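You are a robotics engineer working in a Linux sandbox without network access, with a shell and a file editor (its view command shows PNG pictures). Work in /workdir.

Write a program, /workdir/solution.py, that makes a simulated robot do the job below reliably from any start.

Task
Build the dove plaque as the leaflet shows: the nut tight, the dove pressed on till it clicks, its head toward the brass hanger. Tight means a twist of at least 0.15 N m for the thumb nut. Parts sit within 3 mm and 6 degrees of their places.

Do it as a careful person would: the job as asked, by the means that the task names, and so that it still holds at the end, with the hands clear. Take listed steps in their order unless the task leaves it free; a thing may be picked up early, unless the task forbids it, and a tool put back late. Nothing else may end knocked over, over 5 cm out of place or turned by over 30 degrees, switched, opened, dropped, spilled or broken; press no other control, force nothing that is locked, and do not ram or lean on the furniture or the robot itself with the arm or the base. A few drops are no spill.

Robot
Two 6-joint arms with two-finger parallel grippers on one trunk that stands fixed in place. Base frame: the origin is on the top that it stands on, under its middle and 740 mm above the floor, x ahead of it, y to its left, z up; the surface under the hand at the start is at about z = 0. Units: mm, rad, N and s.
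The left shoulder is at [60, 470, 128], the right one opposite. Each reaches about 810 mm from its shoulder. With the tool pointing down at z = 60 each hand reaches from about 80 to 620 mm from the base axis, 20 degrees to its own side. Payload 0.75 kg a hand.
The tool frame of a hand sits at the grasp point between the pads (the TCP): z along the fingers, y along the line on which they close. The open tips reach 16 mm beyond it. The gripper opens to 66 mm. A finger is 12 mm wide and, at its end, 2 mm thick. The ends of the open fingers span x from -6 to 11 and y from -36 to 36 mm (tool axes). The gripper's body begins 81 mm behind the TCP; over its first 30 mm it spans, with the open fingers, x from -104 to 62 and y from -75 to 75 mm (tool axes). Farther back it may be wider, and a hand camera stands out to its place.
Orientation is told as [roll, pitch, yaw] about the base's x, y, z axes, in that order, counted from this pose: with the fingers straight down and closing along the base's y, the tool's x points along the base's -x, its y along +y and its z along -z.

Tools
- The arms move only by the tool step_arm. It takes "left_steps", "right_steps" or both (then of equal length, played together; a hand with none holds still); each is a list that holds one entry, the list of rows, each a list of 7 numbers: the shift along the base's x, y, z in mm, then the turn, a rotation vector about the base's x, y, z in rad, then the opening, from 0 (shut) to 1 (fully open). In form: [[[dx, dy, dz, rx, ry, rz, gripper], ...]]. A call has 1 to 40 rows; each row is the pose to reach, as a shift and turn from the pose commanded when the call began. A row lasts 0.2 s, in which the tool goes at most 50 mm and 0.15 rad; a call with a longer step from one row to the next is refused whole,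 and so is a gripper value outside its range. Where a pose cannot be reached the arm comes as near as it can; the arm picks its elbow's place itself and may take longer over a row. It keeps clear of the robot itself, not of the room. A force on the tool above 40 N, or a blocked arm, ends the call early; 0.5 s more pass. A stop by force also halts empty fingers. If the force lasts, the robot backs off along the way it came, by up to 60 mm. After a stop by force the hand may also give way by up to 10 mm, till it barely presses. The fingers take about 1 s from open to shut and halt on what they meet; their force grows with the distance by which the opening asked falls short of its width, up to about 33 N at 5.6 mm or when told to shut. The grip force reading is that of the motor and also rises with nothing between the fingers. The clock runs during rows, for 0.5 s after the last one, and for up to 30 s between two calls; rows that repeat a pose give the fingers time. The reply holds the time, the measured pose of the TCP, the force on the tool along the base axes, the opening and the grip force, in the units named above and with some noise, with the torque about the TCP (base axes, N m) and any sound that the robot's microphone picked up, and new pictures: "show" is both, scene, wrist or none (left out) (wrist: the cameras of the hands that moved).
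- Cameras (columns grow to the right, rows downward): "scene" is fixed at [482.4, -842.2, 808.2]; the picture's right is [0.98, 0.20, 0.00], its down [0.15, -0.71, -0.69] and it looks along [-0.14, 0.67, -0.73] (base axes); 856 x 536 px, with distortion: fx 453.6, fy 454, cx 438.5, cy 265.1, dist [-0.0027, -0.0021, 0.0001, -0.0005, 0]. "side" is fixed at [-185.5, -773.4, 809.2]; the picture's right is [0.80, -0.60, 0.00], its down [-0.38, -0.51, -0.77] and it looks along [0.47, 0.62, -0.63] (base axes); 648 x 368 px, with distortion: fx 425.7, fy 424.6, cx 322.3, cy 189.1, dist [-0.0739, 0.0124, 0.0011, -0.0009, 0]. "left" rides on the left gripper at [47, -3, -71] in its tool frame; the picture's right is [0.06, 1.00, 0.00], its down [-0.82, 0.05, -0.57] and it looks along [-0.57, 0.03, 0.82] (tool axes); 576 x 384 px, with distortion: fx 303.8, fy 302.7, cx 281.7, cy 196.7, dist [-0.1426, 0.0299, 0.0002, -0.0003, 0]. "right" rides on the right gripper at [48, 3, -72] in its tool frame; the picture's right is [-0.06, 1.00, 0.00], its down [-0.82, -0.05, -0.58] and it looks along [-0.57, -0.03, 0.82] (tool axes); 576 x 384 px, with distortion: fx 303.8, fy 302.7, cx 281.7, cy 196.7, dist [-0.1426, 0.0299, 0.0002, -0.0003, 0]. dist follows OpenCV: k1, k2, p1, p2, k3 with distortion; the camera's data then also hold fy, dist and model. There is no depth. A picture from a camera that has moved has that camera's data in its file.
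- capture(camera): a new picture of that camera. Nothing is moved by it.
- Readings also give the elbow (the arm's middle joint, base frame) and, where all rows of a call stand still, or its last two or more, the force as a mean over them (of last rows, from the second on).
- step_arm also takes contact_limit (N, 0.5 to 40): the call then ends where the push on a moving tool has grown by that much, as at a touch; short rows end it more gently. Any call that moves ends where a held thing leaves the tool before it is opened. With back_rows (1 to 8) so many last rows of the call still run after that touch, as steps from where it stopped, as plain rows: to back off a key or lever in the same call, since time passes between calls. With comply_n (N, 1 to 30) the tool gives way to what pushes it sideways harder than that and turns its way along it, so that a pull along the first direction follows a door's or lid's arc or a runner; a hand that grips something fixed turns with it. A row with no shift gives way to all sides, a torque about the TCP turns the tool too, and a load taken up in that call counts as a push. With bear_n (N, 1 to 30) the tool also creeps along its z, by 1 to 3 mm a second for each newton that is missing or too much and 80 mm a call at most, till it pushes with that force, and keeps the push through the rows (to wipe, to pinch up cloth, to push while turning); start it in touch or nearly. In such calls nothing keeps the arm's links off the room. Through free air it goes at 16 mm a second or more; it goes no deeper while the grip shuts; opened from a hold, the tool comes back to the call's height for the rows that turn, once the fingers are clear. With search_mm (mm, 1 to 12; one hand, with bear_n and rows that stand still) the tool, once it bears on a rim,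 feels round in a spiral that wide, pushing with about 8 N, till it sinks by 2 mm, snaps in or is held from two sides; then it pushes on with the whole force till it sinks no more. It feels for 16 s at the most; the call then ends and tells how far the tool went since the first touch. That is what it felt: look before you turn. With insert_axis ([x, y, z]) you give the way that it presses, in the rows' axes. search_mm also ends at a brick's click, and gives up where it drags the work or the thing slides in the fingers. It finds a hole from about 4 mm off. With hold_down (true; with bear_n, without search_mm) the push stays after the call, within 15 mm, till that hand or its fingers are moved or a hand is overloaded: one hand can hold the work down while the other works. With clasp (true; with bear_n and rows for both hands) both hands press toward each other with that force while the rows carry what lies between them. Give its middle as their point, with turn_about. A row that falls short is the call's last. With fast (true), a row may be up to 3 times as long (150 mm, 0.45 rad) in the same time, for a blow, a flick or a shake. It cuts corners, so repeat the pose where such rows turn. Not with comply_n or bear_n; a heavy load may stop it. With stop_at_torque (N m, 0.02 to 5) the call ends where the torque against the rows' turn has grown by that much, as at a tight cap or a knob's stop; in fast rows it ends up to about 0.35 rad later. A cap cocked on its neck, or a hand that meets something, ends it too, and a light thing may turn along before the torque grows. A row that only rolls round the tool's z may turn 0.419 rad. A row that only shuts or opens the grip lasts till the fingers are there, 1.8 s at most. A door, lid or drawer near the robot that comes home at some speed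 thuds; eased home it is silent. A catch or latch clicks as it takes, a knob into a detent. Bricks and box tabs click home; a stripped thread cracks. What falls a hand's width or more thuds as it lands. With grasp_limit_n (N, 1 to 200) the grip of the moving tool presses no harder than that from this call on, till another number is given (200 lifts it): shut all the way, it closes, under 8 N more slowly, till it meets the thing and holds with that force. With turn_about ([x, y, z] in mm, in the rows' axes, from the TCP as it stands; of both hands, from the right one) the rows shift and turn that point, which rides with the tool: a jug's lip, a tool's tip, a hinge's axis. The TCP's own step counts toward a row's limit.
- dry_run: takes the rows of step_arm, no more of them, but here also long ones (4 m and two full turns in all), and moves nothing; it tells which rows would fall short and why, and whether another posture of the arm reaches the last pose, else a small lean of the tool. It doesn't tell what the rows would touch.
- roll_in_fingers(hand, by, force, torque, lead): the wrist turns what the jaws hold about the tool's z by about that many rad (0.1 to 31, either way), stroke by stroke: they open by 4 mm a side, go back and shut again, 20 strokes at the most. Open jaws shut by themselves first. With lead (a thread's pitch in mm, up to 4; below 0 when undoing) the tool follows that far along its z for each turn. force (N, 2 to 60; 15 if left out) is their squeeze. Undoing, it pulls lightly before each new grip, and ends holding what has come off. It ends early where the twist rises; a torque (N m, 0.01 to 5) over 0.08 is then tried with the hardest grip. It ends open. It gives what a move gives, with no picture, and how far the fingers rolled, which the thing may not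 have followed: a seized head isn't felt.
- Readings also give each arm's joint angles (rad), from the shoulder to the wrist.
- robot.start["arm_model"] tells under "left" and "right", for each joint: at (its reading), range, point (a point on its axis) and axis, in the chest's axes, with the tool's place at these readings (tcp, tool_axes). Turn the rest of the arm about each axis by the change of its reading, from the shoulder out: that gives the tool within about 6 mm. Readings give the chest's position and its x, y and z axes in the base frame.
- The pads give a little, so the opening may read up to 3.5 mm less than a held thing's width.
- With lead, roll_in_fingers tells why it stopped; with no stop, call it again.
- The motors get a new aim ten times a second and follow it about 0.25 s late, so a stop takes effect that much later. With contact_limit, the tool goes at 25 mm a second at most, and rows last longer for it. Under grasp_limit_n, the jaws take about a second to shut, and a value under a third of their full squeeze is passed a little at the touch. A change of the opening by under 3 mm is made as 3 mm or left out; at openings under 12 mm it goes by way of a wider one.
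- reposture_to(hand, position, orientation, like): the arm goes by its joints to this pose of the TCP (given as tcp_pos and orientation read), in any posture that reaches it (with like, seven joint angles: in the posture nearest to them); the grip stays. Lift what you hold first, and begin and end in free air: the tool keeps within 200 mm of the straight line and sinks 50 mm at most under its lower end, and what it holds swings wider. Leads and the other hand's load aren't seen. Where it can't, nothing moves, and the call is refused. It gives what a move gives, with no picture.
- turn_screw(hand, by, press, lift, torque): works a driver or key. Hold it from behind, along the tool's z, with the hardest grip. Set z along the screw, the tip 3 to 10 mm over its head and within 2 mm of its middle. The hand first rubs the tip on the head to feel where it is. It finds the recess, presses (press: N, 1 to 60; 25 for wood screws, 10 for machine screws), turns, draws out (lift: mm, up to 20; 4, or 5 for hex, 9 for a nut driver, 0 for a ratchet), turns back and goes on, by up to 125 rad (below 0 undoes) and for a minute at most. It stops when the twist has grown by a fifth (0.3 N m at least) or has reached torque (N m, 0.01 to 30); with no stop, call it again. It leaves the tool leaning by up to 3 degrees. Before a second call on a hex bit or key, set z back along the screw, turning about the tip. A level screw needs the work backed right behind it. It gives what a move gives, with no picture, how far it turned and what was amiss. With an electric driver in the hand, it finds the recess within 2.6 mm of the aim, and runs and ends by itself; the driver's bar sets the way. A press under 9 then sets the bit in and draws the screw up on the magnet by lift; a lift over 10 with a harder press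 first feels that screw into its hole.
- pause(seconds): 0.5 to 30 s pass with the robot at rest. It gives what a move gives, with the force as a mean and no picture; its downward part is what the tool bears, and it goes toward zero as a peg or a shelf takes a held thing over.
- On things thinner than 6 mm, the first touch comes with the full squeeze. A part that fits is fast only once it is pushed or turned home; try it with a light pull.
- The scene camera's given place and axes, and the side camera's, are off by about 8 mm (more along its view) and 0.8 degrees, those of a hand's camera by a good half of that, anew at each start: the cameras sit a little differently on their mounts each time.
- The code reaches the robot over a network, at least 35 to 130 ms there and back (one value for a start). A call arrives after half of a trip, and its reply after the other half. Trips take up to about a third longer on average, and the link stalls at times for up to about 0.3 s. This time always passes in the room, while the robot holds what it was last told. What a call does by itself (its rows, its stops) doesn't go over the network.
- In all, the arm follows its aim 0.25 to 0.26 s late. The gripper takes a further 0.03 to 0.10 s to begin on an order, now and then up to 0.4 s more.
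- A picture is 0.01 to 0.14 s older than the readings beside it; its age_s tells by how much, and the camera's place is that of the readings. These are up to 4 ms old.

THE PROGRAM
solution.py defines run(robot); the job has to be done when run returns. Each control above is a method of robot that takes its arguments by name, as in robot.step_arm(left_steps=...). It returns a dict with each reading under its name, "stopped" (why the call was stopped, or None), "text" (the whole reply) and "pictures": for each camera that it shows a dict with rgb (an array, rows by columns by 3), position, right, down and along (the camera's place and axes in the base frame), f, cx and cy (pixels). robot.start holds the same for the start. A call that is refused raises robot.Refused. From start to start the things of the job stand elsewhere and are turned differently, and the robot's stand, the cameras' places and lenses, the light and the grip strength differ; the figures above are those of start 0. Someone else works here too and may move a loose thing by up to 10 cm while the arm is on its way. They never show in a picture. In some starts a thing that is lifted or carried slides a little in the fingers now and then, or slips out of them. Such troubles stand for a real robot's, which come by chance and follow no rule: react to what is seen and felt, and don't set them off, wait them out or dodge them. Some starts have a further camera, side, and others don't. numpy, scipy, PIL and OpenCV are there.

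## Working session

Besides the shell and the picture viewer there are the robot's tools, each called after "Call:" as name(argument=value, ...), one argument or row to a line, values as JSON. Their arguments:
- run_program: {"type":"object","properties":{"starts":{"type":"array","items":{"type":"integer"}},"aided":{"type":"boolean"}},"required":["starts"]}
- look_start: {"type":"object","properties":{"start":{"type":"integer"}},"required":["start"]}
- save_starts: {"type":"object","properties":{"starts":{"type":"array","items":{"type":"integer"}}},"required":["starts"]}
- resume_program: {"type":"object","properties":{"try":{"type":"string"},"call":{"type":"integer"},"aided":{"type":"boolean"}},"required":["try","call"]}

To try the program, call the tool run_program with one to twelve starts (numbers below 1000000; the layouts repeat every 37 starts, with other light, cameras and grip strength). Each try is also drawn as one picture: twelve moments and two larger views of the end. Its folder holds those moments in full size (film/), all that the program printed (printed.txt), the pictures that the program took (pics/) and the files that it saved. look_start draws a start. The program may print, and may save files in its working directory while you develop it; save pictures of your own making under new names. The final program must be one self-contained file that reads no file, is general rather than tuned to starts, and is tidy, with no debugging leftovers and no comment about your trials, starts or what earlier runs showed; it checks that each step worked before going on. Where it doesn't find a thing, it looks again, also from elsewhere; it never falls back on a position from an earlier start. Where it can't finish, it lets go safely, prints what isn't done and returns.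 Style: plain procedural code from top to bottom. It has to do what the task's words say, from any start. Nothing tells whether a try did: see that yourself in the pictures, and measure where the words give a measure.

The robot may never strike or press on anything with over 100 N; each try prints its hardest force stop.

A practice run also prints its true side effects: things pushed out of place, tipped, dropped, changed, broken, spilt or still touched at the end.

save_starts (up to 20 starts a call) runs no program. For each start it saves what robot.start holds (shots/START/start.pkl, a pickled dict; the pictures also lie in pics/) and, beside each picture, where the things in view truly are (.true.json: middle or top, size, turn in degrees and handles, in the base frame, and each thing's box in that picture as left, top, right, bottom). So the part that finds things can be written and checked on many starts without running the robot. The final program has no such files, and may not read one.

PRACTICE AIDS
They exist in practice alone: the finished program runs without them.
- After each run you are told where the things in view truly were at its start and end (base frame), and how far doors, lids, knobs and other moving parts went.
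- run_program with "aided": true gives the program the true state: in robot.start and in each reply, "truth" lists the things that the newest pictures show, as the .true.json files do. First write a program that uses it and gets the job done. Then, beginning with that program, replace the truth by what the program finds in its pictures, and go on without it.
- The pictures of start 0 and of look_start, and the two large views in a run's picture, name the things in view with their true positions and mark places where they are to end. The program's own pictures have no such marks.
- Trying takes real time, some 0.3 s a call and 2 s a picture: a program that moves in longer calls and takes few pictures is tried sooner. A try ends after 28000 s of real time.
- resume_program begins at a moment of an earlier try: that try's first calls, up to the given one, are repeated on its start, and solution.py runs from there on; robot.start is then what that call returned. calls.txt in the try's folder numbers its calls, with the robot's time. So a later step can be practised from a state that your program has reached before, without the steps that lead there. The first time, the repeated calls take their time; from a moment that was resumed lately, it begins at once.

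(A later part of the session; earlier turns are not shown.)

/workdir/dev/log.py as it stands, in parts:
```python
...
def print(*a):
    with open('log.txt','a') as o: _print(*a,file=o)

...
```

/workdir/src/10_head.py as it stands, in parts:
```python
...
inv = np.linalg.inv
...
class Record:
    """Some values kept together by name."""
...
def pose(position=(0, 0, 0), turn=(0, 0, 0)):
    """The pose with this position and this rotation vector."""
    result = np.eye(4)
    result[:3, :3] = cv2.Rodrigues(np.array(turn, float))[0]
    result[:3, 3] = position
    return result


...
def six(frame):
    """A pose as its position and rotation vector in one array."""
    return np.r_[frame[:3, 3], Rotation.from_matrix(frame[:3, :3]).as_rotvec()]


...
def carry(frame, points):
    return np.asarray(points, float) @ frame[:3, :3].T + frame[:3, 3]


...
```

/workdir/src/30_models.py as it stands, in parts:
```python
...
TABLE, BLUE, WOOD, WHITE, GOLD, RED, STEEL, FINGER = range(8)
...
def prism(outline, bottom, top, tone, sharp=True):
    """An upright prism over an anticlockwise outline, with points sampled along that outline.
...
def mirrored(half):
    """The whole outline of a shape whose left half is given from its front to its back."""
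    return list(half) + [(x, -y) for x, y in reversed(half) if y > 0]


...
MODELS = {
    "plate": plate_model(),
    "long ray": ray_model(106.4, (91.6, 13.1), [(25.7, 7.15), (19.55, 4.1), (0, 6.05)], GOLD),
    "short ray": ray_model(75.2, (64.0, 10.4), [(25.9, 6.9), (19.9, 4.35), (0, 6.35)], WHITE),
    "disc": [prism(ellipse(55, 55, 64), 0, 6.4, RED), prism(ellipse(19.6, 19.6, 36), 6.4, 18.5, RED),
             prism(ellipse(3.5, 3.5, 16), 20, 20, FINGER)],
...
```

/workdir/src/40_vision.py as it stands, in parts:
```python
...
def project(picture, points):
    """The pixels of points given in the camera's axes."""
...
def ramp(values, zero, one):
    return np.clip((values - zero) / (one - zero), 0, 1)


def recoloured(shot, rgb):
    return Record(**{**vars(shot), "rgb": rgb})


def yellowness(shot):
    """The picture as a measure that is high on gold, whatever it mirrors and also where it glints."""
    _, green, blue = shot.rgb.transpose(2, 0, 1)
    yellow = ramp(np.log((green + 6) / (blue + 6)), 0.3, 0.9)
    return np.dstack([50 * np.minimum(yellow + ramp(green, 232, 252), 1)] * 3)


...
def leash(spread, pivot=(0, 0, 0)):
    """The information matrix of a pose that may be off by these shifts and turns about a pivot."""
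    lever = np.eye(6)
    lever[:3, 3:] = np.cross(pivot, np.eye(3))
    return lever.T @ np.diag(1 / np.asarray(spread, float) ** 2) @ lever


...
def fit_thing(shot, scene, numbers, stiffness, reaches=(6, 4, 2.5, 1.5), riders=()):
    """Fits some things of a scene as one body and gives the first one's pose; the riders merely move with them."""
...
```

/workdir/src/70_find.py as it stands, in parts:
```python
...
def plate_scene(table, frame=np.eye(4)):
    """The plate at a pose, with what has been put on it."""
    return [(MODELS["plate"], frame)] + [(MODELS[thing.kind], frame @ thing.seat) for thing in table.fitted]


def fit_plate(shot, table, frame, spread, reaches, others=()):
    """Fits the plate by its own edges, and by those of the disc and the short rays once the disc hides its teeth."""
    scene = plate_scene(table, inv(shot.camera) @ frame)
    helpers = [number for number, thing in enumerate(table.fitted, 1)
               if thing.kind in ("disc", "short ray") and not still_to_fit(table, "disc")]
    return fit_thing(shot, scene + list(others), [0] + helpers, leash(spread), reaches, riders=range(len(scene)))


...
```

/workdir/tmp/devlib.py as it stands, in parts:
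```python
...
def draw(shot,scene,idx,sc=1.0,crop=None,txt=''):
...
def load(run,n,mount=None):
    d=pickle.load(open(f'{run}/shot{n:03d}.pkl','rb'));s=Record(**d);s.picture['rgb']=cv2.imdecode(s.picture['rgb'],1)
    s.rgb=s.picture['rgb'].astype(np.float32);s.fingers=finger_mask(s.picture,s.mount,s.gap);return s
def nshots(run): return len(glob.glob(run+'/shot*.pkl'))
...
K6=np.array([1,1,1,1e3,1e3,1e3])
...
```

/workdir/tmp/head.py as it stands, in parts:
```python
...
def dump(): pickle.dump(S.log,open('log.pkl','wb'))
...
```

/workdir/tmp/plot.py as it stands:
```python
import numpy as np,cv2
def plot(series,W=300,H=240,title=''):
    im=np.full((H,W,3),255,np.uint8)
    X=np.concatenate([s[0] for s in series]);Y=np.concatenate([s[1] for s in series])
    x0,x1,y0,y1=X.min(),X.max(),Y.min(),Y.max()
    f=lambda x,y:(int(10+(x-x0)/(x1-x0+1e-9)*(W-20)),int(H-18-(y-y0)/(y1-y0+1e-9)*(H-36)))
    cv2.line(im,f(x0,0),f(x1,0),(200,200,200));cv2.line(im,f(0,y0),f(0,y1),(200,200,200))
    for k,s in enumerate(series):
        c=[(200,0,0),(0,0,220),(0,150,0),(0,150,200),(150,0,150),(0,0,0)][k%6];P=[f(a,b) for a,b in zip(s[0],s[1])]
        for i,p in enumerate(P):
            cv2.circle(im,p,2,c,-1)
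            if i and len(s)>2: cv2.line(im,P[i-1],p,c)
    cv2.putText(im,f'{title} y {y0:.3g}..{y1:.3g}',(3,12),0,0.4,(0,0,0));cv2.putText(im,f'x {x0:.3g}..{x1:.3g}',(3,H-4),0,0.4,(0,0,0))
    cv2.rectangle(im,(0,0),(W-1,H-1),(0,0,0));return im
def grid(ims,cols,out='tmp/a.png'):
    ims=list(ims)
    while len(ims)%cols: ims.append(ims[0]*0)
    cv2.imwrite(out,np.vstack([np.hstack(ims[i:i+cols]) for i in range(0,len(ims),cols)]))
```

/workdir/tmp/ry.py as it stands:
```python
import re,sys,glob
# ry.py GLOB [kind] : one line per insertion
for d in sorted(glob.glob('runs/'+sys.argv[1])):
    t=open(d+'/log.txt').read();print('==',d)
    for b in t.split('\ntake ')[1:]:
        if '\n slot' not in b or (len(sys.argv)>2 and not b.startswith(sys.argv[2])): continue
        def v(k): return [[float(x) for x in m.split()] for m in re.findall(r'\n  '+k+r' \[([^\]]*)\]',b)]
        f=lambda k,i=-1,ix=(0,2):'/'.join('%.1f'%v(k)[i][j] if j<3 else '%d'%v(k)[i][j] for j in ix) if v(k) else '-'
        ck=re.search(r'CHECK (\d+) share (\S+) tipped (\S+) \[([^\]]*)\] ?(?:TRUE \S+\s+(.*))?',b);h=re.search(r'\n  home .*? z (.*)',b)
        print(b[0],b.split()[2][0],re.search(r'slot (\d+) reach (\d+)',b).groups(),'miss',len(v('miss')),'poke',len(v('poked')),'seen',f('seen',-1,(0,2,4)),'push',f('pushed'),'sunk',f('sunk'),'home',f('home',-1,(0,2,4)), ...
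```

View /workdir/tmp/a.png

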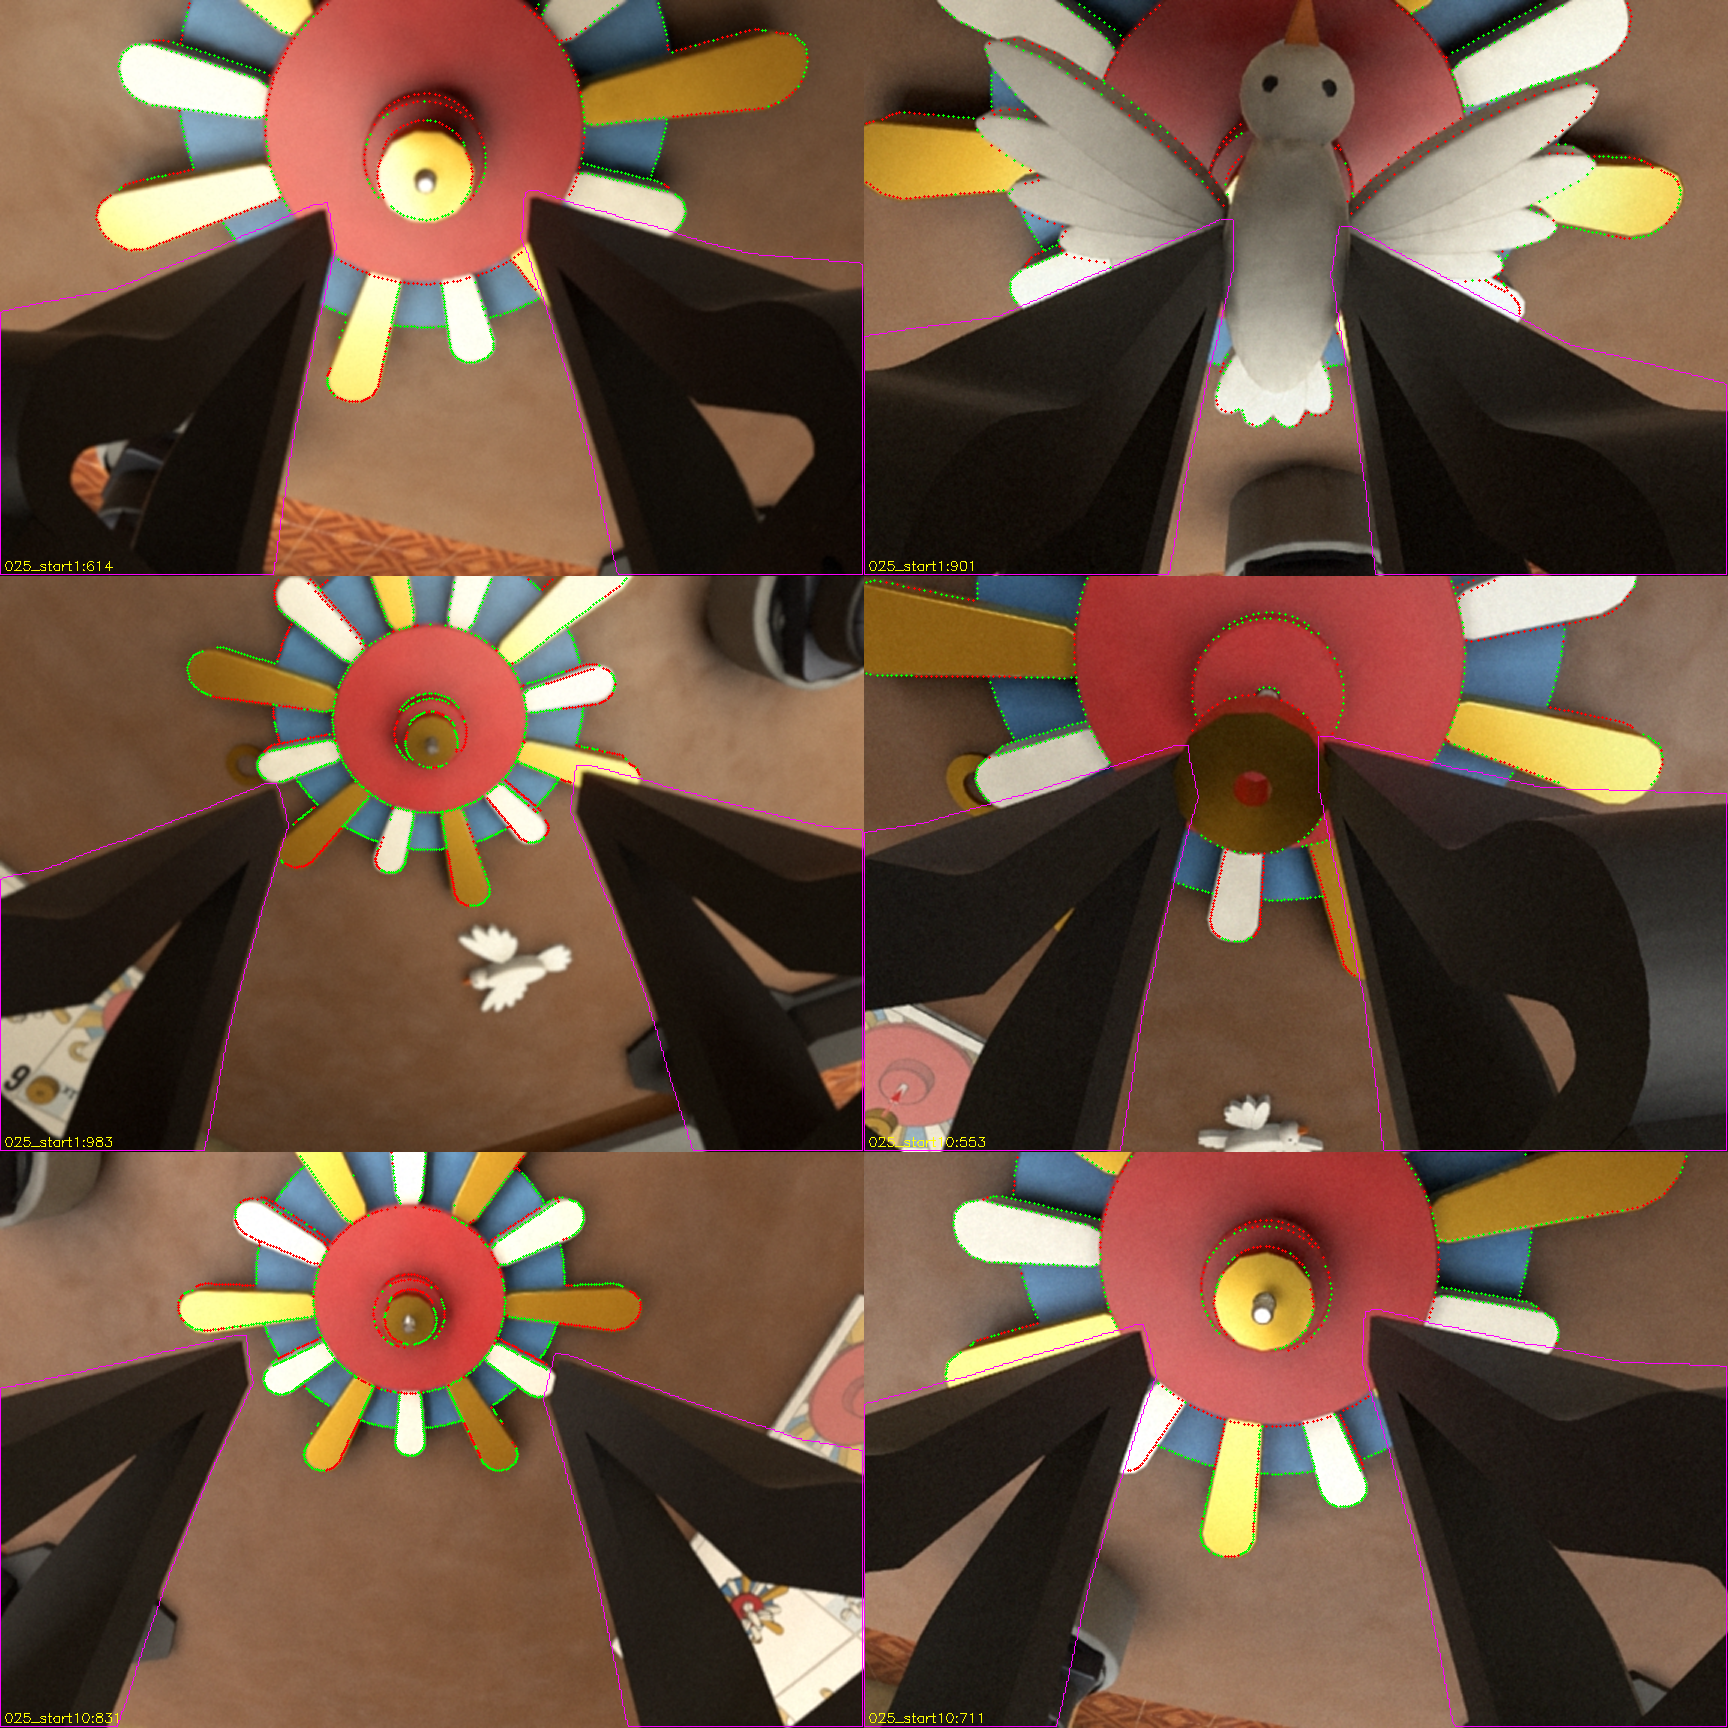

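```bash
cd /workdir && grep -h "left the tool" runs/0*/log.txt | wc -l; grep -n "STOPPED" runs/02[0-5]*/log.txt runs/01[5-9]*/log.txt | grep -v torque | cut -c1-200; for r in 2 3; do echo == $r; grep -n -B6 -A12 "STOPPED: the held" runs/025_start$r/log.txt | cut -c1-150 | head -50; done; cat tmp/cl.py tmp/tr.py
```

```text
5
runs/024_start7/log.txt:9:  [call 464 step_arm STOPPED: stopped in row 2 (left hand): the force on the tool passed its limit at 40 N (the readings are from after the stop); the commanded pose is now t
runs/025_start2/log.txt:223:  [call 336 step_arm STOPPED: stopped in row 6 (right hand): the held thing left the tool; the commanded pose is now the measured one ]
runs/025_start3/log.txt:92:  [call 184 step_arm STOPPED: stopped in row 8 (left hand): the held thing left the tool; the commanded pose is now the measured one ]
runs/016_start0/log.txt:443:  [call 584 step_arm STOPPED: stopped in row 5 (right hand): the force on the tool passed its limit at 43 N (the readings are from after the stop); the commanded pose is no
runs/016_start1/log.txt:410:  [call 633 step_arm STOPPED: stopped in row 4 (right hand): the force on the tool passed its limit at 57 N (the readings are from after the stop); the commanded pose is no
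runs/017_start10/log.txt:8:  [call 77 step_arm STOPPED: stopped in row 1 (left hand): the force on the tool passed its limit at 41 N (the readings are from after the stop); the commanded pose is now t
runs/018_start7/log.txt:50:  [call 133 roll_in_fingers STOPPED: the grip shut on nothing ]
runs/018_start7/log.txt:57:  [call 135 roll_in_fingers STOPPED: the arm has no room for the strokes ]
runs/018_start7/log.txt:64:  [call 137 roll_in_fingers STOPPED: the arm has no room for the strokes ]
runs/018_start7/log.txt:71:  [call 139 roll_in_fingers STOPPED: the arm has no room for the strokes ]
runs/018_start7/log.txt:78:  [call 141 roll_in_fingers STOPPED: the arm has no room for the strokes ]
runs/018_start7/log.txt:85:  [call 143 roll_in_fingers STOPPED: the arm has no room for the strokes ]
runs/018_start7/log.txt:92:  [call 145 roll_in_fingers STOPPED: the arm has no room for the strokes ]
== 2
== 3
exec(open('/workdir/tmp/devlib.py').read())
# cl.py RUN a b : calls
C=calls(sys.argv[1])
for i in range(int(sys.argv[2]),min(len(C),int(sys.argv[3])+1)):
    n,kw,r=C[i];h=kw.get('hand') or kw.get('camera') or [k[:-6] for k in kw if k.endswith('_steps')][0]
    if h+'_tcp_pos' not in r: print(i,n,h);continue
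    f=lambda v,d=0:' '.join(f'{x:.{d}f}' for x in v)
    print(i,n[:4],h[0],len(kw.get(h+'_steps',[[]])[0]),'t%.0f'%r['clock'],'p',f(r[h+'_tcp_pos'],1),'| q',f(read_joints(r,h),2),'| F',f(r[h+'_contact_force']),'| M',f(r[h+'_moment'],2),'| g',r[h+'_finger_gap'],(r['stopped'] or '')[:60])
exec(open('/workdir/tmp/devlib.py').read())
# tr.py RUN : truth of things near the plate, per shot
run=sys.argv[1];last=None;seen={}
for n in range(nshots(run)):
    d=pickle.load(open(f'{run}/shot{n:03d}.pkl','rb'))
    T=d['truth']
    if isinstance(T,dict): T=T.get('things',[])
    o=[(t['name'][:5],t['centre'],t['yaw'],t.get('tilt'),t.get('foot_top_z')) for t in T if t['centre'][2]>10]
    o=[x for x in o if str(x) not in seen]
    for x in o: seen[str(x)]=1
    if o: print(n,o)
```

```bash
cd /workdir && python3 tmp/ry.py '025_*' long | cut -c1-190
```

```text
== runs/025_start1
l r ('9', '412') miss 6 poke 0 seen 0.7/1.6/-47 push -0.8/0.7 sunk -2.7/0.6 home -3.1/0.5/-17 16 2 r 87.2 | 37 1.00 0.59 x-0.42 z 15.0 0 r 87.2 
l l ('3', '424') miss 2 poke 0 seen 1.3/3.2/-40 push -0.3/2.2 sunk -4.0/-0.1 home -2.7/1.3/-6 15 0 r 87.3 | 42 1.00 0.48 x-0.22 z 15.0 0 r 87.4 
l l ('5', '430') miss 3 poke 0 seen 1.0/4.2/-21 push 0.3/1.2 sunk -3.5/0.7 home -0.9/7.9/78 15 1 r 86.3 | 47 1.00 0.81 x0.06 z 15.0 0 r 86.3 
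l l ('1', '507') miss 2 poke 0 seen 1.6/4.4/-18 push -1.5/2.6 sunk -1.7/2.5 home 0.1/1.9/11 15 0 r 87.3 | 54 1.00 0.68 x-0.01 z 15.0 0 r 87.3 
l l ('7', '511') miss 4 poke 1 seen -1.3/1.3/-50 push -1.8/1.3 sunk -3.1/-0.3 home -2.6/1.1/-5 15 1 r 86.4 | 60 0.97 0.80 x-0.56 z 15.0 0 r 86.6 
l l ('11', '573') miss 3 poke 0 seen 0.1/4.1/-31 push -2.3/1.6 sunk -3.8/0.9 home -0.7/2.2/16 15 0 r 87.7 | 65 1.00 0.44 x-0.23 z 15.0 0 r 86.9 
== runs/025_start10
l l ('5', '435') miss 2 poke 0 seen 2.2/5.1/-11 push -1.8/5.0 sunk -4.8/1.3 home 1.5/4.9/69 15 0 r 87.0 | 38 0.95 0.82 x-1.12 z 15.0 3 r 87.6 
l l ('3', '441') miss 2 poke 0 seen 0.4/-12.9/-228 push -0.6/-14.1 sunk -3.5/-13.5 home -2.7/-13.3/-214 17 1 r 86.7 | 43 0.88 0.87 x-3.31 z 16.0 11 r 88.7 BAD
l r ('9', '421') miss 3 poke 0 seen 1.5/1.8/-35 push -0.7/0.3 sunk -2.5/0.3 home -0.2/2.2/17 15 1 r 87.9 | 49 1.00 0.64 x-0.79 z 15.0 0 r 87.9 
l l ('3', '440') miss 1 poke 0 seen 1.8/2.4/-36 push -1.3/2.2 sunk -3.0/-0.3 home -3.1/-15.0/-207 15 1 r 87.1 | 54 0.95 0.64 x-0.62 z 15.0 0 r 88.1 
l l ('1', '520') miss 1 poke 0 seen -1.9/-13.2/-232 push -1.9/-13.5 sunk -4.2/-13.3 home -3.0/-13.1/-214 17 1 r 86.9 | 59 0.79 0.73 x-3.01 z 16.0 11 r 88.2 BAD
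l r ('7', '445') miss 1 poke 0 seen 1.4/5.6/49 push 0.9/3.7 sunk -3.5/4.3 home -0.2/1.5/14 15 0 r 87.0 | 65 0.95 0.80 x-1.05 z 15.0 2 r 87.7 
l l ('1', '517') miss 2 poke 0 seen -1.9/-12.5/-225 push -2.1/-13.2 sunk -4.4/-13.2 home -3.7/-13.2/-214 16 1 r 86.9 | 70 1.00 0.49 x-0.16 z 15.0 0 r 86.9 
l l ('11', '583') miss 2 poke 0 seen -0.5/3.5/-29 push -1.9/3.4 sunk -4.2/0.9 home -1.2/0.8/-7 16 0 r 87.5 | 75 0.76 0.50 x-0.39 z 15.0 0 r 87.5 
== runs/025_start2
l r ('7', '448') miss 4 poke 0 seen 1.4/5.8/38 push - sunk - home - None | None BAD
l r ('7', '449') miss 3 poke 0 seen 1.1/2.8/-23 push -0.9/2.5 sunk -3.9/-0.5 home 0.0/-0.5/-3 15 1 r 87.1 | 45 1.00 0.84 x-0.67 z 15.0 0 r 87.1 
l l ('5', '427') miss 2 poke 0 seen 1.8/0.3/-37 push -1.1/0.0 sunk -2.5/-0.1 home 0.4/0.6/-8 16 1 r 87.3 | 50 0.75 0.98 x4.05 z 16.0 11 r 88.0 BAD
l l ('5', '430') miss 6 poke 0 seen 2.3/2.2/-34 push -0.3/1.1 sunk -2.0/-0.4 home -0.0/0.6/-3 16 1 r 87.8 | 56 0.67 1.00 x2.58 z 16.0 11 r 89.2 BAD
l l ('5', '431') miss 8 poke 0 seen 2.8/4.0/-8 push 2.5/2.0 sunk -2.5/3.1 home 1.1/5.6/71 16 4 r 90.6 | 64 0.46 1.00 x-3.45 z 16.0 11 r 91.3 BAD
l l ('5', '437') miss 6 poke 0 seen 3.6/2.2/-23 push -0.2/1.1 sunk -3.5/0.2 home -1.6/-13.6/-173 16 1 r 87.0 | 70 0.74 0.98 x3.94 z 16.0 11 r 88.4 BAD
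== runs/025_start3
l l ('3', '424') miss 5 poke 0 seen 2.2/4.0/-9 push -0.8/3.8 sunk -2.0/0.9 home -0.6/0.7/1 15 1 r 87.6 | 38 1.00 0.46 x-0.48 z 15.0 0 r 87.6 
l l ('5', '426') miss 2 poke 0 seen 2.5/3.0/-47 push -1.0/2.6 sunk -3.5/-0.1 home -0.7/-0.7/-33 16 2 r 87.3 | 43 0.61 0.99 x2.6 z 16.0 11 r 88.7 BAD
l l ('5', '428') miss 0 poke 0 seen - push - sunk - home - None | None BAD
l l ('5', '428') miss 2 poke 0 seen 1.5/1.8/-33 push 0.5/0.8 sunk -2.0/0.1 home -0.2/1.6/22 15 1 r 87.4 | 92 0.99 0.64 x-0.84 z 15.0 0 r 87.4 
l l ('1', '505') miss 3 poke 0 seen 0.7/4.7/-31 push -0.2/3.5 sunk -1.9/0.5 home 0.0/0.7/-5 15 1 r 86.9 | 97 1.00 0.35 x-0.19 z 15.0 0 r 86.9 
l l ('7', '509') miss 3 poke 0 seen 1.2/6.9/9 push - sunk - home - None | None BAD
l l ('7', '508') miss 3 poke 1 seen -0.2/4.9/-19 push -0.7/5.0 sunk -2.0/0.4 home 2.2/3.1/54 15 1 r 87.1 | 108 0.97 0.68 x-0.84 z 15.0 0 r 87.1 
l l ('11', '571') miss 3 poke 0 seen -0.1/5.7/-26 push -1.1/5.5 sunk -2.4/0.2 home -0.1/0.7/-4 16 0 r 87.6 | 113 0.99 0.43 x-0.37 z 15.0 0 r 87.6 BAD
== runs/025_start4
l l ('9', '574') miss 4 poke 0 seen 0.2/4.0/-31 push -1.4/3.7 sunk -4.2/0.4 home -2.4/-4.7/-67 15 0 r 88.2 | 65 0.99 0.58 x-0.94 z 15.0 0 r 88.2 
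l l ('3', '423') miss 5 poke 0 seen 1.8/3.2/-34 push -1.1/1.8 sunk -3.6/0.1 home -2.6/0.0/-16 15 1 r 87.4 | 70 0.97 0.42 x-0.86 z 15.0 0 r 87.6 
l l ('5', '427') miss 3 poke 0 seen 4.4/4.4/1 push 0.4/3.4 sunk -3.0/2.4 home 3.1/4.0/68 15 0 r 87.7 | 75 1.00 0.78 x-0.7 z 15.0 0 r 87.7 
l l ('1', '508') miss 1 poke 0 seen 0.3/4.0/-37 push 0.1/3.7 sunk -1.3/-0.6 home -0.0/-0.1/-7 15 0 r 87.3 | 80 1.00 0.51 x-0.33 z 15.0 0 r 87.3 
l l ('7', '511') miss 3 poke 0 seen 0.8/3.5/-20 push -0.7/3.5 sunk -2.9/-0.7 home -1.6/2.2/72 16 7 r 86.6 | 85 0.76 0.85 x0.79 z 16.0 7 r 86.6 BAD
l l ('7', '510') miss 2 poke 0 seen 0.1/3.7/2 push 0.0/3.9 sunk -0.2/4.6 home -0.9/7.2/51 19 3 r 87.6 | 91 0.63 0.99 x2.42 z 16.0 11 r 89.5 BAD
l l ('7', '507') miss 2 poke 0 seen 2.6/5.7/-2 push -0.7/5.8 sunk -0.7/5.0 home -4.8/5.2/36 20 6 r 85.6 | 97 0.25 0.24 x-2.87 z 17.0 11 r 87.5 BAD
== runs/025_start5
l l ('7', '564') miss 2 poke 0 seen 0.4/4.1/-38 push -0.5/3.4 sunk -4.4/0.5 home -0.5/0.2/-13 16 1 r 87.6 | 40 0.93 0.43 x-0.28 z 15.0 0 r 87.6 
l l ('1', '412') miss 3 poke 0 seen 1.5/2.0/-48 push -1.6/2.4 sunk -4.1/-1.0 home -2.0/-1.4/-31 15 1 r 87.5 | 45 0.73 0.99 x3.62 z 16.0 11 r 88.6 BAD
l l ('1', '415') miss 3 poke 0 seen 0.3/2.5/-61 push -1.2/1.4 sunk -2.6/-2.8 home -2.3/-3.0/-52 16 1 r 86.7 | 51 1.00 0.87 x-0.29 z 15.0 0 r 86.7 
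l l ('3', '419') miss 4 poke 0 seen -0.8/-4.6/-152 push -0.4/-5.6 sunk -2.4/-6.0 home -1.7/-5.7/-142 18 3 r 87.6 | 56 0.49 0.94 x-3.47 z 16.0 11 r 90.6 BAD
l l ('3', '420') miss 2 poke 1 seen 0.1/1.4/1 push -2.9/1.9 sunk -3.6/0.2 home -2.4/0.6/18 16 4 r 88.4 | 62 0.72 0.97 x3.41 z 16.0 11 r 89.2 BAD
l l ('3', '425') miss 5 poke 0 seen 2.2/3.2/-24 push -0.9/3.8 sunk -2.7/0.1 home -2.6/-6.1/-87 15 1 r 87.1 | 69 0.83 0.91 x0.13 z 15.0 0 r 87.0 BAD
l l ('3', '418') miss 6 poke 0 seen 1.9/2.7/-25 push -0.9/2.6 sunk -2.5/1.9 home -0.7/2.3/9 16 0 r 87.3 | 77 0.72 0.99 x3.34 z 16.0 11 r 88.7 BAD
l l ('3', '423') miss 4 poke 0 seen 2.3/1.7/-23 push -1.2/2.2 sunk -3.1/0.2 home -0.5/-0.1/-2 16 1 r 86.7 | 83 0.97 0.94 x-0.78 z 15.0 0 r 87.5 
l l ('11', '494') miss 3 poke 0 seen 1.4/3.1/-29 push -0.8/4.1 sunk -2.2/0.4 home -0.5/0.2/-6 15 1 r 86.9 | 88 0.98 0.38 x-0.14 z 15.0 0 r 87.3 
l l ('5', '505') miss 4 poke 0 seen 1.1/4.5/-7 push -0.6/4.7 sunk -2.3/0.9 home 0.5/0.6/14 15 1 r 87.0 | 93 1.00 0.73 x-0.71 z 15.0 0 r 87.5 
l l ('9', '564') miss 3 poke 0 seen -0.3/1.7/-16 push -0.3/1.7 sunk -2.0/0.9 home -0.3/0.7/-5 15 0 r 86.7 | 98 1.00 0.72 x-0.29 z 15.0 0 r 86.9 
l l ('1', '415') miss 3 poke 0 seen -0.6/2.8/-55 push 0.2/0.7 sunk -2.3/-1.0 home -2.3/-1.2/-52 17 1 r 87.3 | 109 0.73 0.97 x3.83 z 16.0 11 r 89.1 BAD
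l l ('1', '416') miss 2 poke 0 seen 0.7/1.6/-66 push -0.8/0.9 sunk -2.8/-0.5 home -2.3/-0.6/-49 18 1 r 87.2 | 115 0.74 0.95 x3.77 z 16.0 11 r 89.1 BAD
l l ('1', '416') miss 2 poke 0 seen 1.4/3.2/-40 push 0.2/1.7 sunk -1.9/-0.1 home -0.7/-0.1/-24 16 1 r 87.3 | 121 1.00 0.63 x0.02 z 15.0 0 r 87.3 
l r ('7', '418') miss 4 poke 0 seen 1.6/3.5/-30 push -1.9/2.3 sunk -4.6/1.1 home -1.1/2.3/15 15 0 r 87.8 | 126 0.91 0.39 x-0.36 z 15.0 0 r 87.8 
```

```bash
cd /workdir && cat > tmp/h1.py <<'E'
import re,sys,glob,numpy as np
np.set_printoptions(precision=1,suppress=True,linewidth=200)
# first held measurement after each pick, and later big changes
for d in sorted(glob.glob('runs/'+sys.argv[1])):
    t=open(d+'/log.txt').read();print('==',d);A={}
    for b in t.split('\ntake ')[1:]:
        for i,m in enumerate(re.finditer(r'held (\d+) share (\S+) (\S+) n (\d+) \[([^\]]*)\] (\S+)',b.split('dipped')[0])):
            v=np.array(m.group(5).split(),float);A.setdefault((b[:4],min(i,1)),[]).append(v)
            if abs(v[0])>2 or abs(v[4])>50 or abs(v[5])>90 or abs(v[2])>1: print(b[:5],i,m.group(1),m.group(2),m.group(3),m.group(4),v,m.group(6))
    for k in (('long',0),('shor',0)):
        if k in A: print(k,len(A[k]),np.median(A[k],0),np.std(A[k],0))
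E
python3 tmp/h1.py '025_*'; grep -n -B5 -A6 "left the tool" runs/025_start[23]/log.txt | cut -c17-150
```

```text
== runs/025_start1
long  0 34 0.90 0.90 69 [ -2.3   0.2  -0.    0.1 -35.2  -0.3] 18.5
long  0 57 0.63 0.87 73 [-0.4 -0.3  2.5  3.9 17.5 16.7] 18.8
long  0 62 0.74 0.93 77 [-0.5 -0.1  2.1 -0.1 22.3 -7.8] 18.5
short 0 76 0.91 0.91 67 [ 5.1  0.  -0.   0.8  8.2 47.8] 14.3
nut r 0 109 0.67 0.89 34 [-0.1  0.1 -1.2  0.2  0.1  7.5] 26.6
('long', 0) 6 [-0.5 -0.1  0.1  0.2 -8.1  4. ] [ 0.7  0.2  1.1  1.6 20.  10.2]
('shor', 0) 6 [ 0.5  0.1 -0.1 -0.1 17.5  3.2] [ 1.8  0.1  0.2  0.9  6.3 18.9]
== runs/025_start10
short 0 101 0.97 0.97 61 [   2.1    0.2   -0.1   -1.7 -182.1   15. ] 14.8
('long', 0) 8 [ 0.3  0.2  0.   0.4  8.9 -8.6] [ 0.4  0.1  0.   1.2  8.4 10.8]
('shor', 0) 7 [ 0.5  0.2  0.  -0.2 15.1 -6.3] [ 0.6  0.1  0.   1.3 70.9  9.8]
== runs/025_start2
long  0 36 0.72 0.87 55 [ -0.3   0.1   2.7  -1.3  36.6 -10.5] 18.8
long  0 59 0.69 0.83 67 [  2.1   0.1   2.8   4.1 -24.8   0.2] 18.2
('long', 0) 6 [ 0.1 -0.   0.   1.6 -7.9  0.7] [ 0.8  0.3  1.3  1.8 19.  25.5]
== runs/025_start3
long  0 99 0.85 0.85 74 [ 2.7 -0.1 -0.  -0.8 41.  16.6] 18.4
('long', 0) 7 [-0.2 -0.  -0.   0.9  6.2 -0.7] [ 1.1  0.1  0.   0.8 16.5 13.8]
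== runs/025_start4
long  0 82 0.74 0.74 64 [ -0.2   0.    0.    0.9 -58.2  10.6] 18.9
long  0 88 0.63 0.76 60 [  1.2   0.2   4.6  -2.6 113.5 -20.7] 18.5
long  0 94 0.58 0.84 65 [ -1.2   0.5   4.1  -2.9  66.2 -18.3] 18.5
('long', 0) 7 [ -0.    0.    0.   -0.6   2.7 -15.2] [ 0.8  0.2  2.   1.3 52.3 11.4]
== runs/025_start5
long  0 37 0.76 0.76 65 [  0.7   0.    0.   -0.9 -60.   -0.2] 18.4
long  0 65 0.81 0.81 73 [  5.8  -0.   -0.    0.1 -69.6   5.2] 18.1
long  1 66 0.80 0.80 71 [ -3.6  -0.    0.    2.2 -61.4 -11.2] 18.1
long  0 74 0.64 0.94 80 [-0.9 -0.1  2.5  0.1 21.4 11.3] 18.4
long  0 80 0.65 0.65 58 [  1.   -0.    0.    0.6 -93.5   0.5] 18.8
long  0 118 0.73 0.99 80 [-0.7 -0.2  1.4 -0.9 -5.8 27.1] 18.6
short 0 147 0.85 0.85 62 [  1.7   0.1  -0.1  -0.2 -53.1  -5.5] 14.5
short 0 152 0.82 0.82 54 [  1.4   0.2  -0.   -0.1 -54.4  -9.4] 14.7
('long', 0) 15 [ -0.3  -0.    0.   -0.  -25.1   0.1] [ 1.7  0.1  0.7  0.8 29.2  8.1]
('shor', 0) 6 [ 0.5  0.1 -0.1 -0.1  6.3 -3.6] [ 0.6  0.1  0.   1.5 34.   3.8]
log.txt-218-take long ray right [205.91  10.86  20.02  -0.23   0.09   2.4 ] tilt 0.00 call 328
log.txt-219-  see long ray 71 share 0.97 n 125 [ 0.68  0.21  0.07 -0.19 -0.25 -2.1 ]
log.txt-220-  down [ 0.5   0.59 -1.87]
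log.txt-221-  gap 18.5 [ 0.5   1.08 -1.97]
log.txt-222-  aside long ray [ 108.7  -137.39    0.     -0.     -0.     -2.36]
log.txt:223:  [call 336 step_arm STOPPED: stopped in row 6 (right hand): the held thing left the tool; the commanded pose is now the m
log.txt:224:MISHAP the right arm was stopped: stopped in row 6 (right hand): the held thing left the tool; the commanded pose is now t
log.txt:225:Stopped, because the right arm was stopped: stopped in row 6 (right hand): the held thing left the tool; the commanded pos

log.txt-87-take long ray left [235.8  183.5    0.     0.     0.     1.47] tilt 0.00 call 176
log.txt-88-  see long ray 45 share 1.00 n 127 [ 2.15 -0.02  0.52  0.05 -0.58 12.58]
log.txt-89-  down [-0.84  1.02 -0.46]
log.txt-90-  gap 18.5 [-1.14  1.34 -0.92]
log.txt-91- slot 5 reach 428
log.txt:92:  [call 184 step_arm STOPPED: stopped in row 8 (left hand): the held thing left the tool; the commanded pose is now the mea
log.txt:93:MISHAP the left arm was stopped: stopped in row 8 (left hand): the held thing left the tool; the commanded pose is now the 
log.txt-94-CK 184 1 t 347.5
log.txt-95-  plate 55 share 0.97 n 1209 [ -6.03 -12.75  -0.5   -1.85   2.35  -7.02]
log.txt-96-survey [('long', 0.95), ('long', 0.95), ('nut', 0.94), ('long', 0.92), ('long', 0.92), ('disc', 0.92), ('shor', 0.92), ('sh
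log.txt-97-  plate 70 share 0.99 n 1200 [ -7.23 -12.78  -0.13  -2.8    2.06   6.08]
log.txt-98-survey [('long', 0.97), ('long', 0.95), ('disc', 0.93), ('nut', 0.93), ('long', 0.93), ('long', 0.92), ('shor', 0.92), ('sh
log.txt-99-  plate 76 share 0.94 n 1144 [-4.28 -9.93  0.53  3.29 -3.42  2.7 ]
```

```bash
cd /workdir && cat > tmp/h2.py <<'E'
exec(open('/workdir/tmp/devlib.py').read())
# h2.py RUN:shot : held thing at its prior pose, colour and yellowness
ims=[];im2=[]
for a in sys.argv[1:]:
    r,n=a.split(':');s=load('runs/'+r,int(n));table=Record(plate=s.plate,fitted=[Record(kind=k,seat=t) for k,t in s.fitted])
    others=[(MODELS[s.held],inv(s.mount)@s.hold)]
    f=fit_plate(s,table,s.plate,[10,10,3,.01,.01,.1],(7,5,3,1.5),others);sc=plate_scene(table,f.frame)+others
    u=int(project(s.picture,carry(others[0][1],(20,0,12)))[0])
    ims.append(draw(s,sc,[len(sc)-1],2.2,(u-62,0,u+62,310),txt=a[4:]))
    s.picture=dict(s.picture);s.picture['rgb']=(yellowness(s)*5).astype(np.uint8)
    im2.append(draw(s,sc,[len(sc)-1],2.2,(u-62,0,u+62,310)))
grid(ims+im2,len(ims))
E
python3 tmp/h2.py 025_start1:57 025_start1:62 025_start2:36 025_start5:74 025_start5:80 025_start10:56
```

```text
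(no output)
```

View /workdir/tmp/a.png

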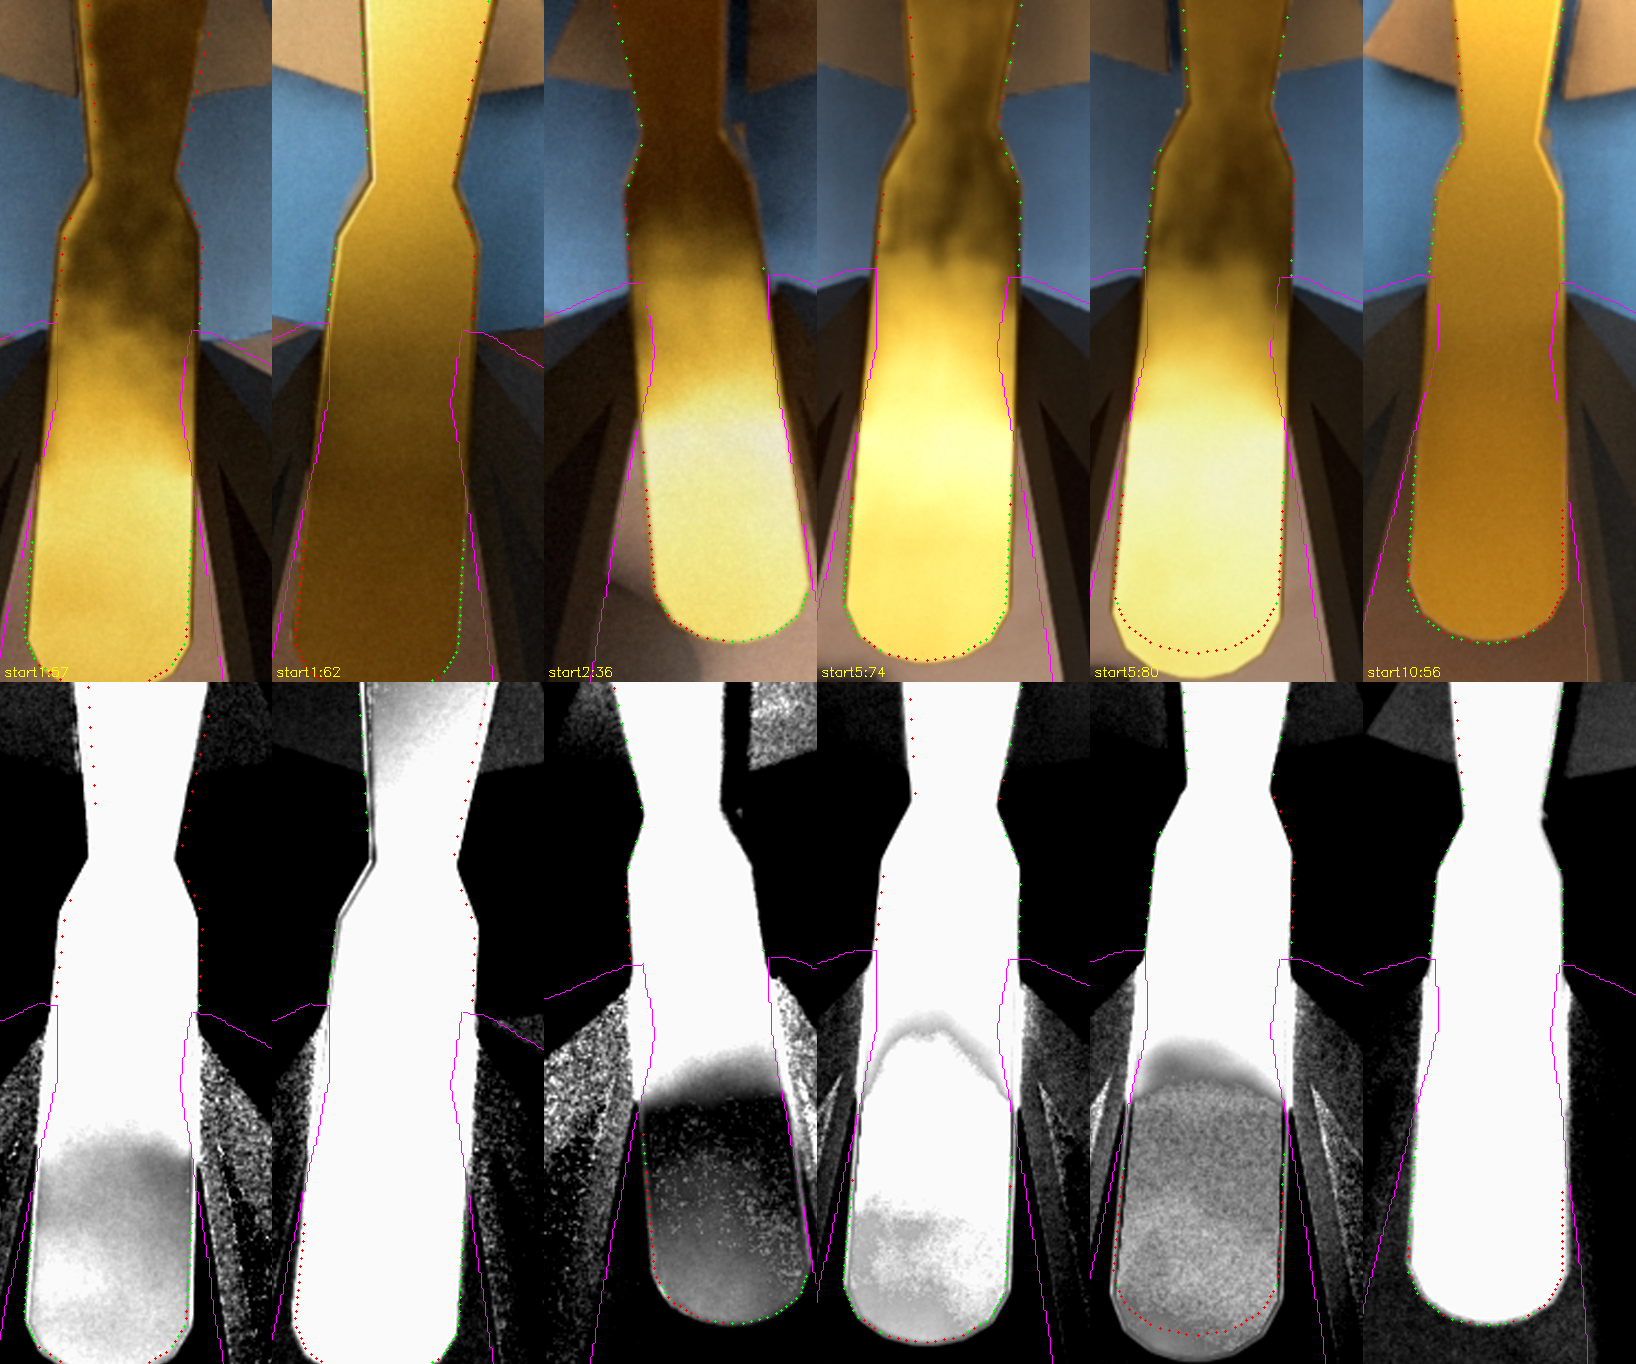

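```bash
cd /workdir && cat > tmp/h3.py <<'E'
exec(open('/workdir/tmp/devlib.py').read())
import os
if not os.path.exists('tmp/h3.pkl'):
    L=[]
    for run in sorted(glob.glob('runs/025_*')):
        last=None
        for n in range(nshots(run)):
            d=pickle.load(open(f'{run}/shot{n:03d}.pkl','rb'))
            if d['held']=='long ray':
                if last is None: last=d['hold'];first=1
                else: first=0
                L.append((run,n,last,first))
            else: last=None
    pickle.dump(L,open('tmp/h3.pkl','wb'))
L=pickle.load(open('tmp/h3.pkl','rb'))
S=[]
for run,n,hold,first in L:
    s=load(run,n);s.hold=hold;s.first=first;s.name=f'{run[9:]}:{n}';S.append(s)
def y1(s): return yellowness(s)
def y2(s):
    r,g,b=np.log(s.rgb+6).transpose(2,0,1)
    return np.dstack([50*np.minimum(ramp(g-b,.3,.9)+ramp(s.rgb[...,1],195,235),1)]*3).astype(np.float32)
def y3(s):
    r,g,b=np.log(s.rgb+6).transpose(2,0,1)
    return np.dstack([80*ramp(g-b,.3,.9),40*ramp(s.rgb[...,1],150,250),0*r]).astype(np.float32)
def y4(s):
    r,g,b=np.log(s.rgb+20).transpose(2,0,1)
    return np.dstack([50*np.minimum(ramp(2*g-r-b,.1,.5)+ramp(s.rgb[...,1],205,245),1)]*3).astype(np.float32)
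def model(w):
    tip=[(93.5+(13.5+w)*np.cos(a),(13.5+w)*np.sin(a)) for a in np.radians([0,30,60,90])]
    return [prism(mirrored(tip+[(26,7.5+w),(20,4.5+w),(-w,6.5+w)]),11.7,11.7,GOLD)]
spot=np.array([47,0,6.])
if __name__=='__main__':
  for Y in (y1,y2,y3,y4):
    for s in S: s.y=recoloured(s,Y(s))
    for w in (-0.2,0,0.2):
        R=[]
        for s in S:
            if not s.first: continue
            F=inv(s.mount)@s.hold;f=fit_thing(s.y,[(model(w),F)],[0],leash([3,1,.2,.01,.06,.06],spot),(16,12,6,3,2))
            R.append(np.r_[f.share,f.count,six(inv(F@pose(spot))@f.frame@pose(spot))*K6])
        R=np.array(R);print(Y.__name__,w,'share',np.percentile(R[:,0],[5,25,50]),'med',np.median(R[:,1:],0)[[0,1,3,5]],'mad',1.5*np.median(abs(R-np.median(R,0)),0)[[2,4,6]])
E
python3 tmp/h3.py
```

```text
y1 -0.2 share [0.64 0.73 0.78] med [68.   -0.12 -0.   -4.09] mad [ 0.56  0.04 18.63]
y1 0 share [0.6  0.64 0.68] med [58.    0.13 -0.02  0.74] mad [ 0.72  0.02 20.66]
y1 0.2 share [0.55 0.6  0.64] med [55.    0.64 -0.01 11.19] mad [ 0.76  0.01 21.64]
y2 -0.2 share [0.56 0.72 0.8 ] med [70.   -0.04 -0.01 -2.14] mad [ 0.59  0.03 14.63]
y2 0 share [0.56 0.62 0.69] med [60.    0.2  -0.02  1.88] mad [ 0.81  0.02 19.25]
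y2 0.2 share [0.5  0.6  0.64] med [55.    0.56 -0.01  9.35] mad [ 0.87  0.01 21.37]
y3 -0.2 share [0.57 0.72 0.78] med [69.   -0.05 -0.01 -4.88] mad [ 0.65  0.04 16.75]
y3 0 share [0.55 0.63 0.71] med [62.    0.21 -0.02  0.87] mad [ 0.62  0.02 20.62]
y3 0.2 share [0.54 0.61 0.64] med [55.    0.74 -0.02 11.19] mad [ 0.99  0.01 23.78]
y4 -0.2 share [0.6  0.74 0.82] med [72.    0.09 -0.02  1.2 ] mad [ 0.78  0.03 17.93]
y4 0 share [0.58 0.65 0.68] med [60.    0.6  -0.03  7.77] mad [ 1.    0.01 22.89]
y4 0.2 share [0.47 0.57 0.63] med [56.    1.4  -0.02 22.86] mad [ 1.02  0.01 25.38]
```

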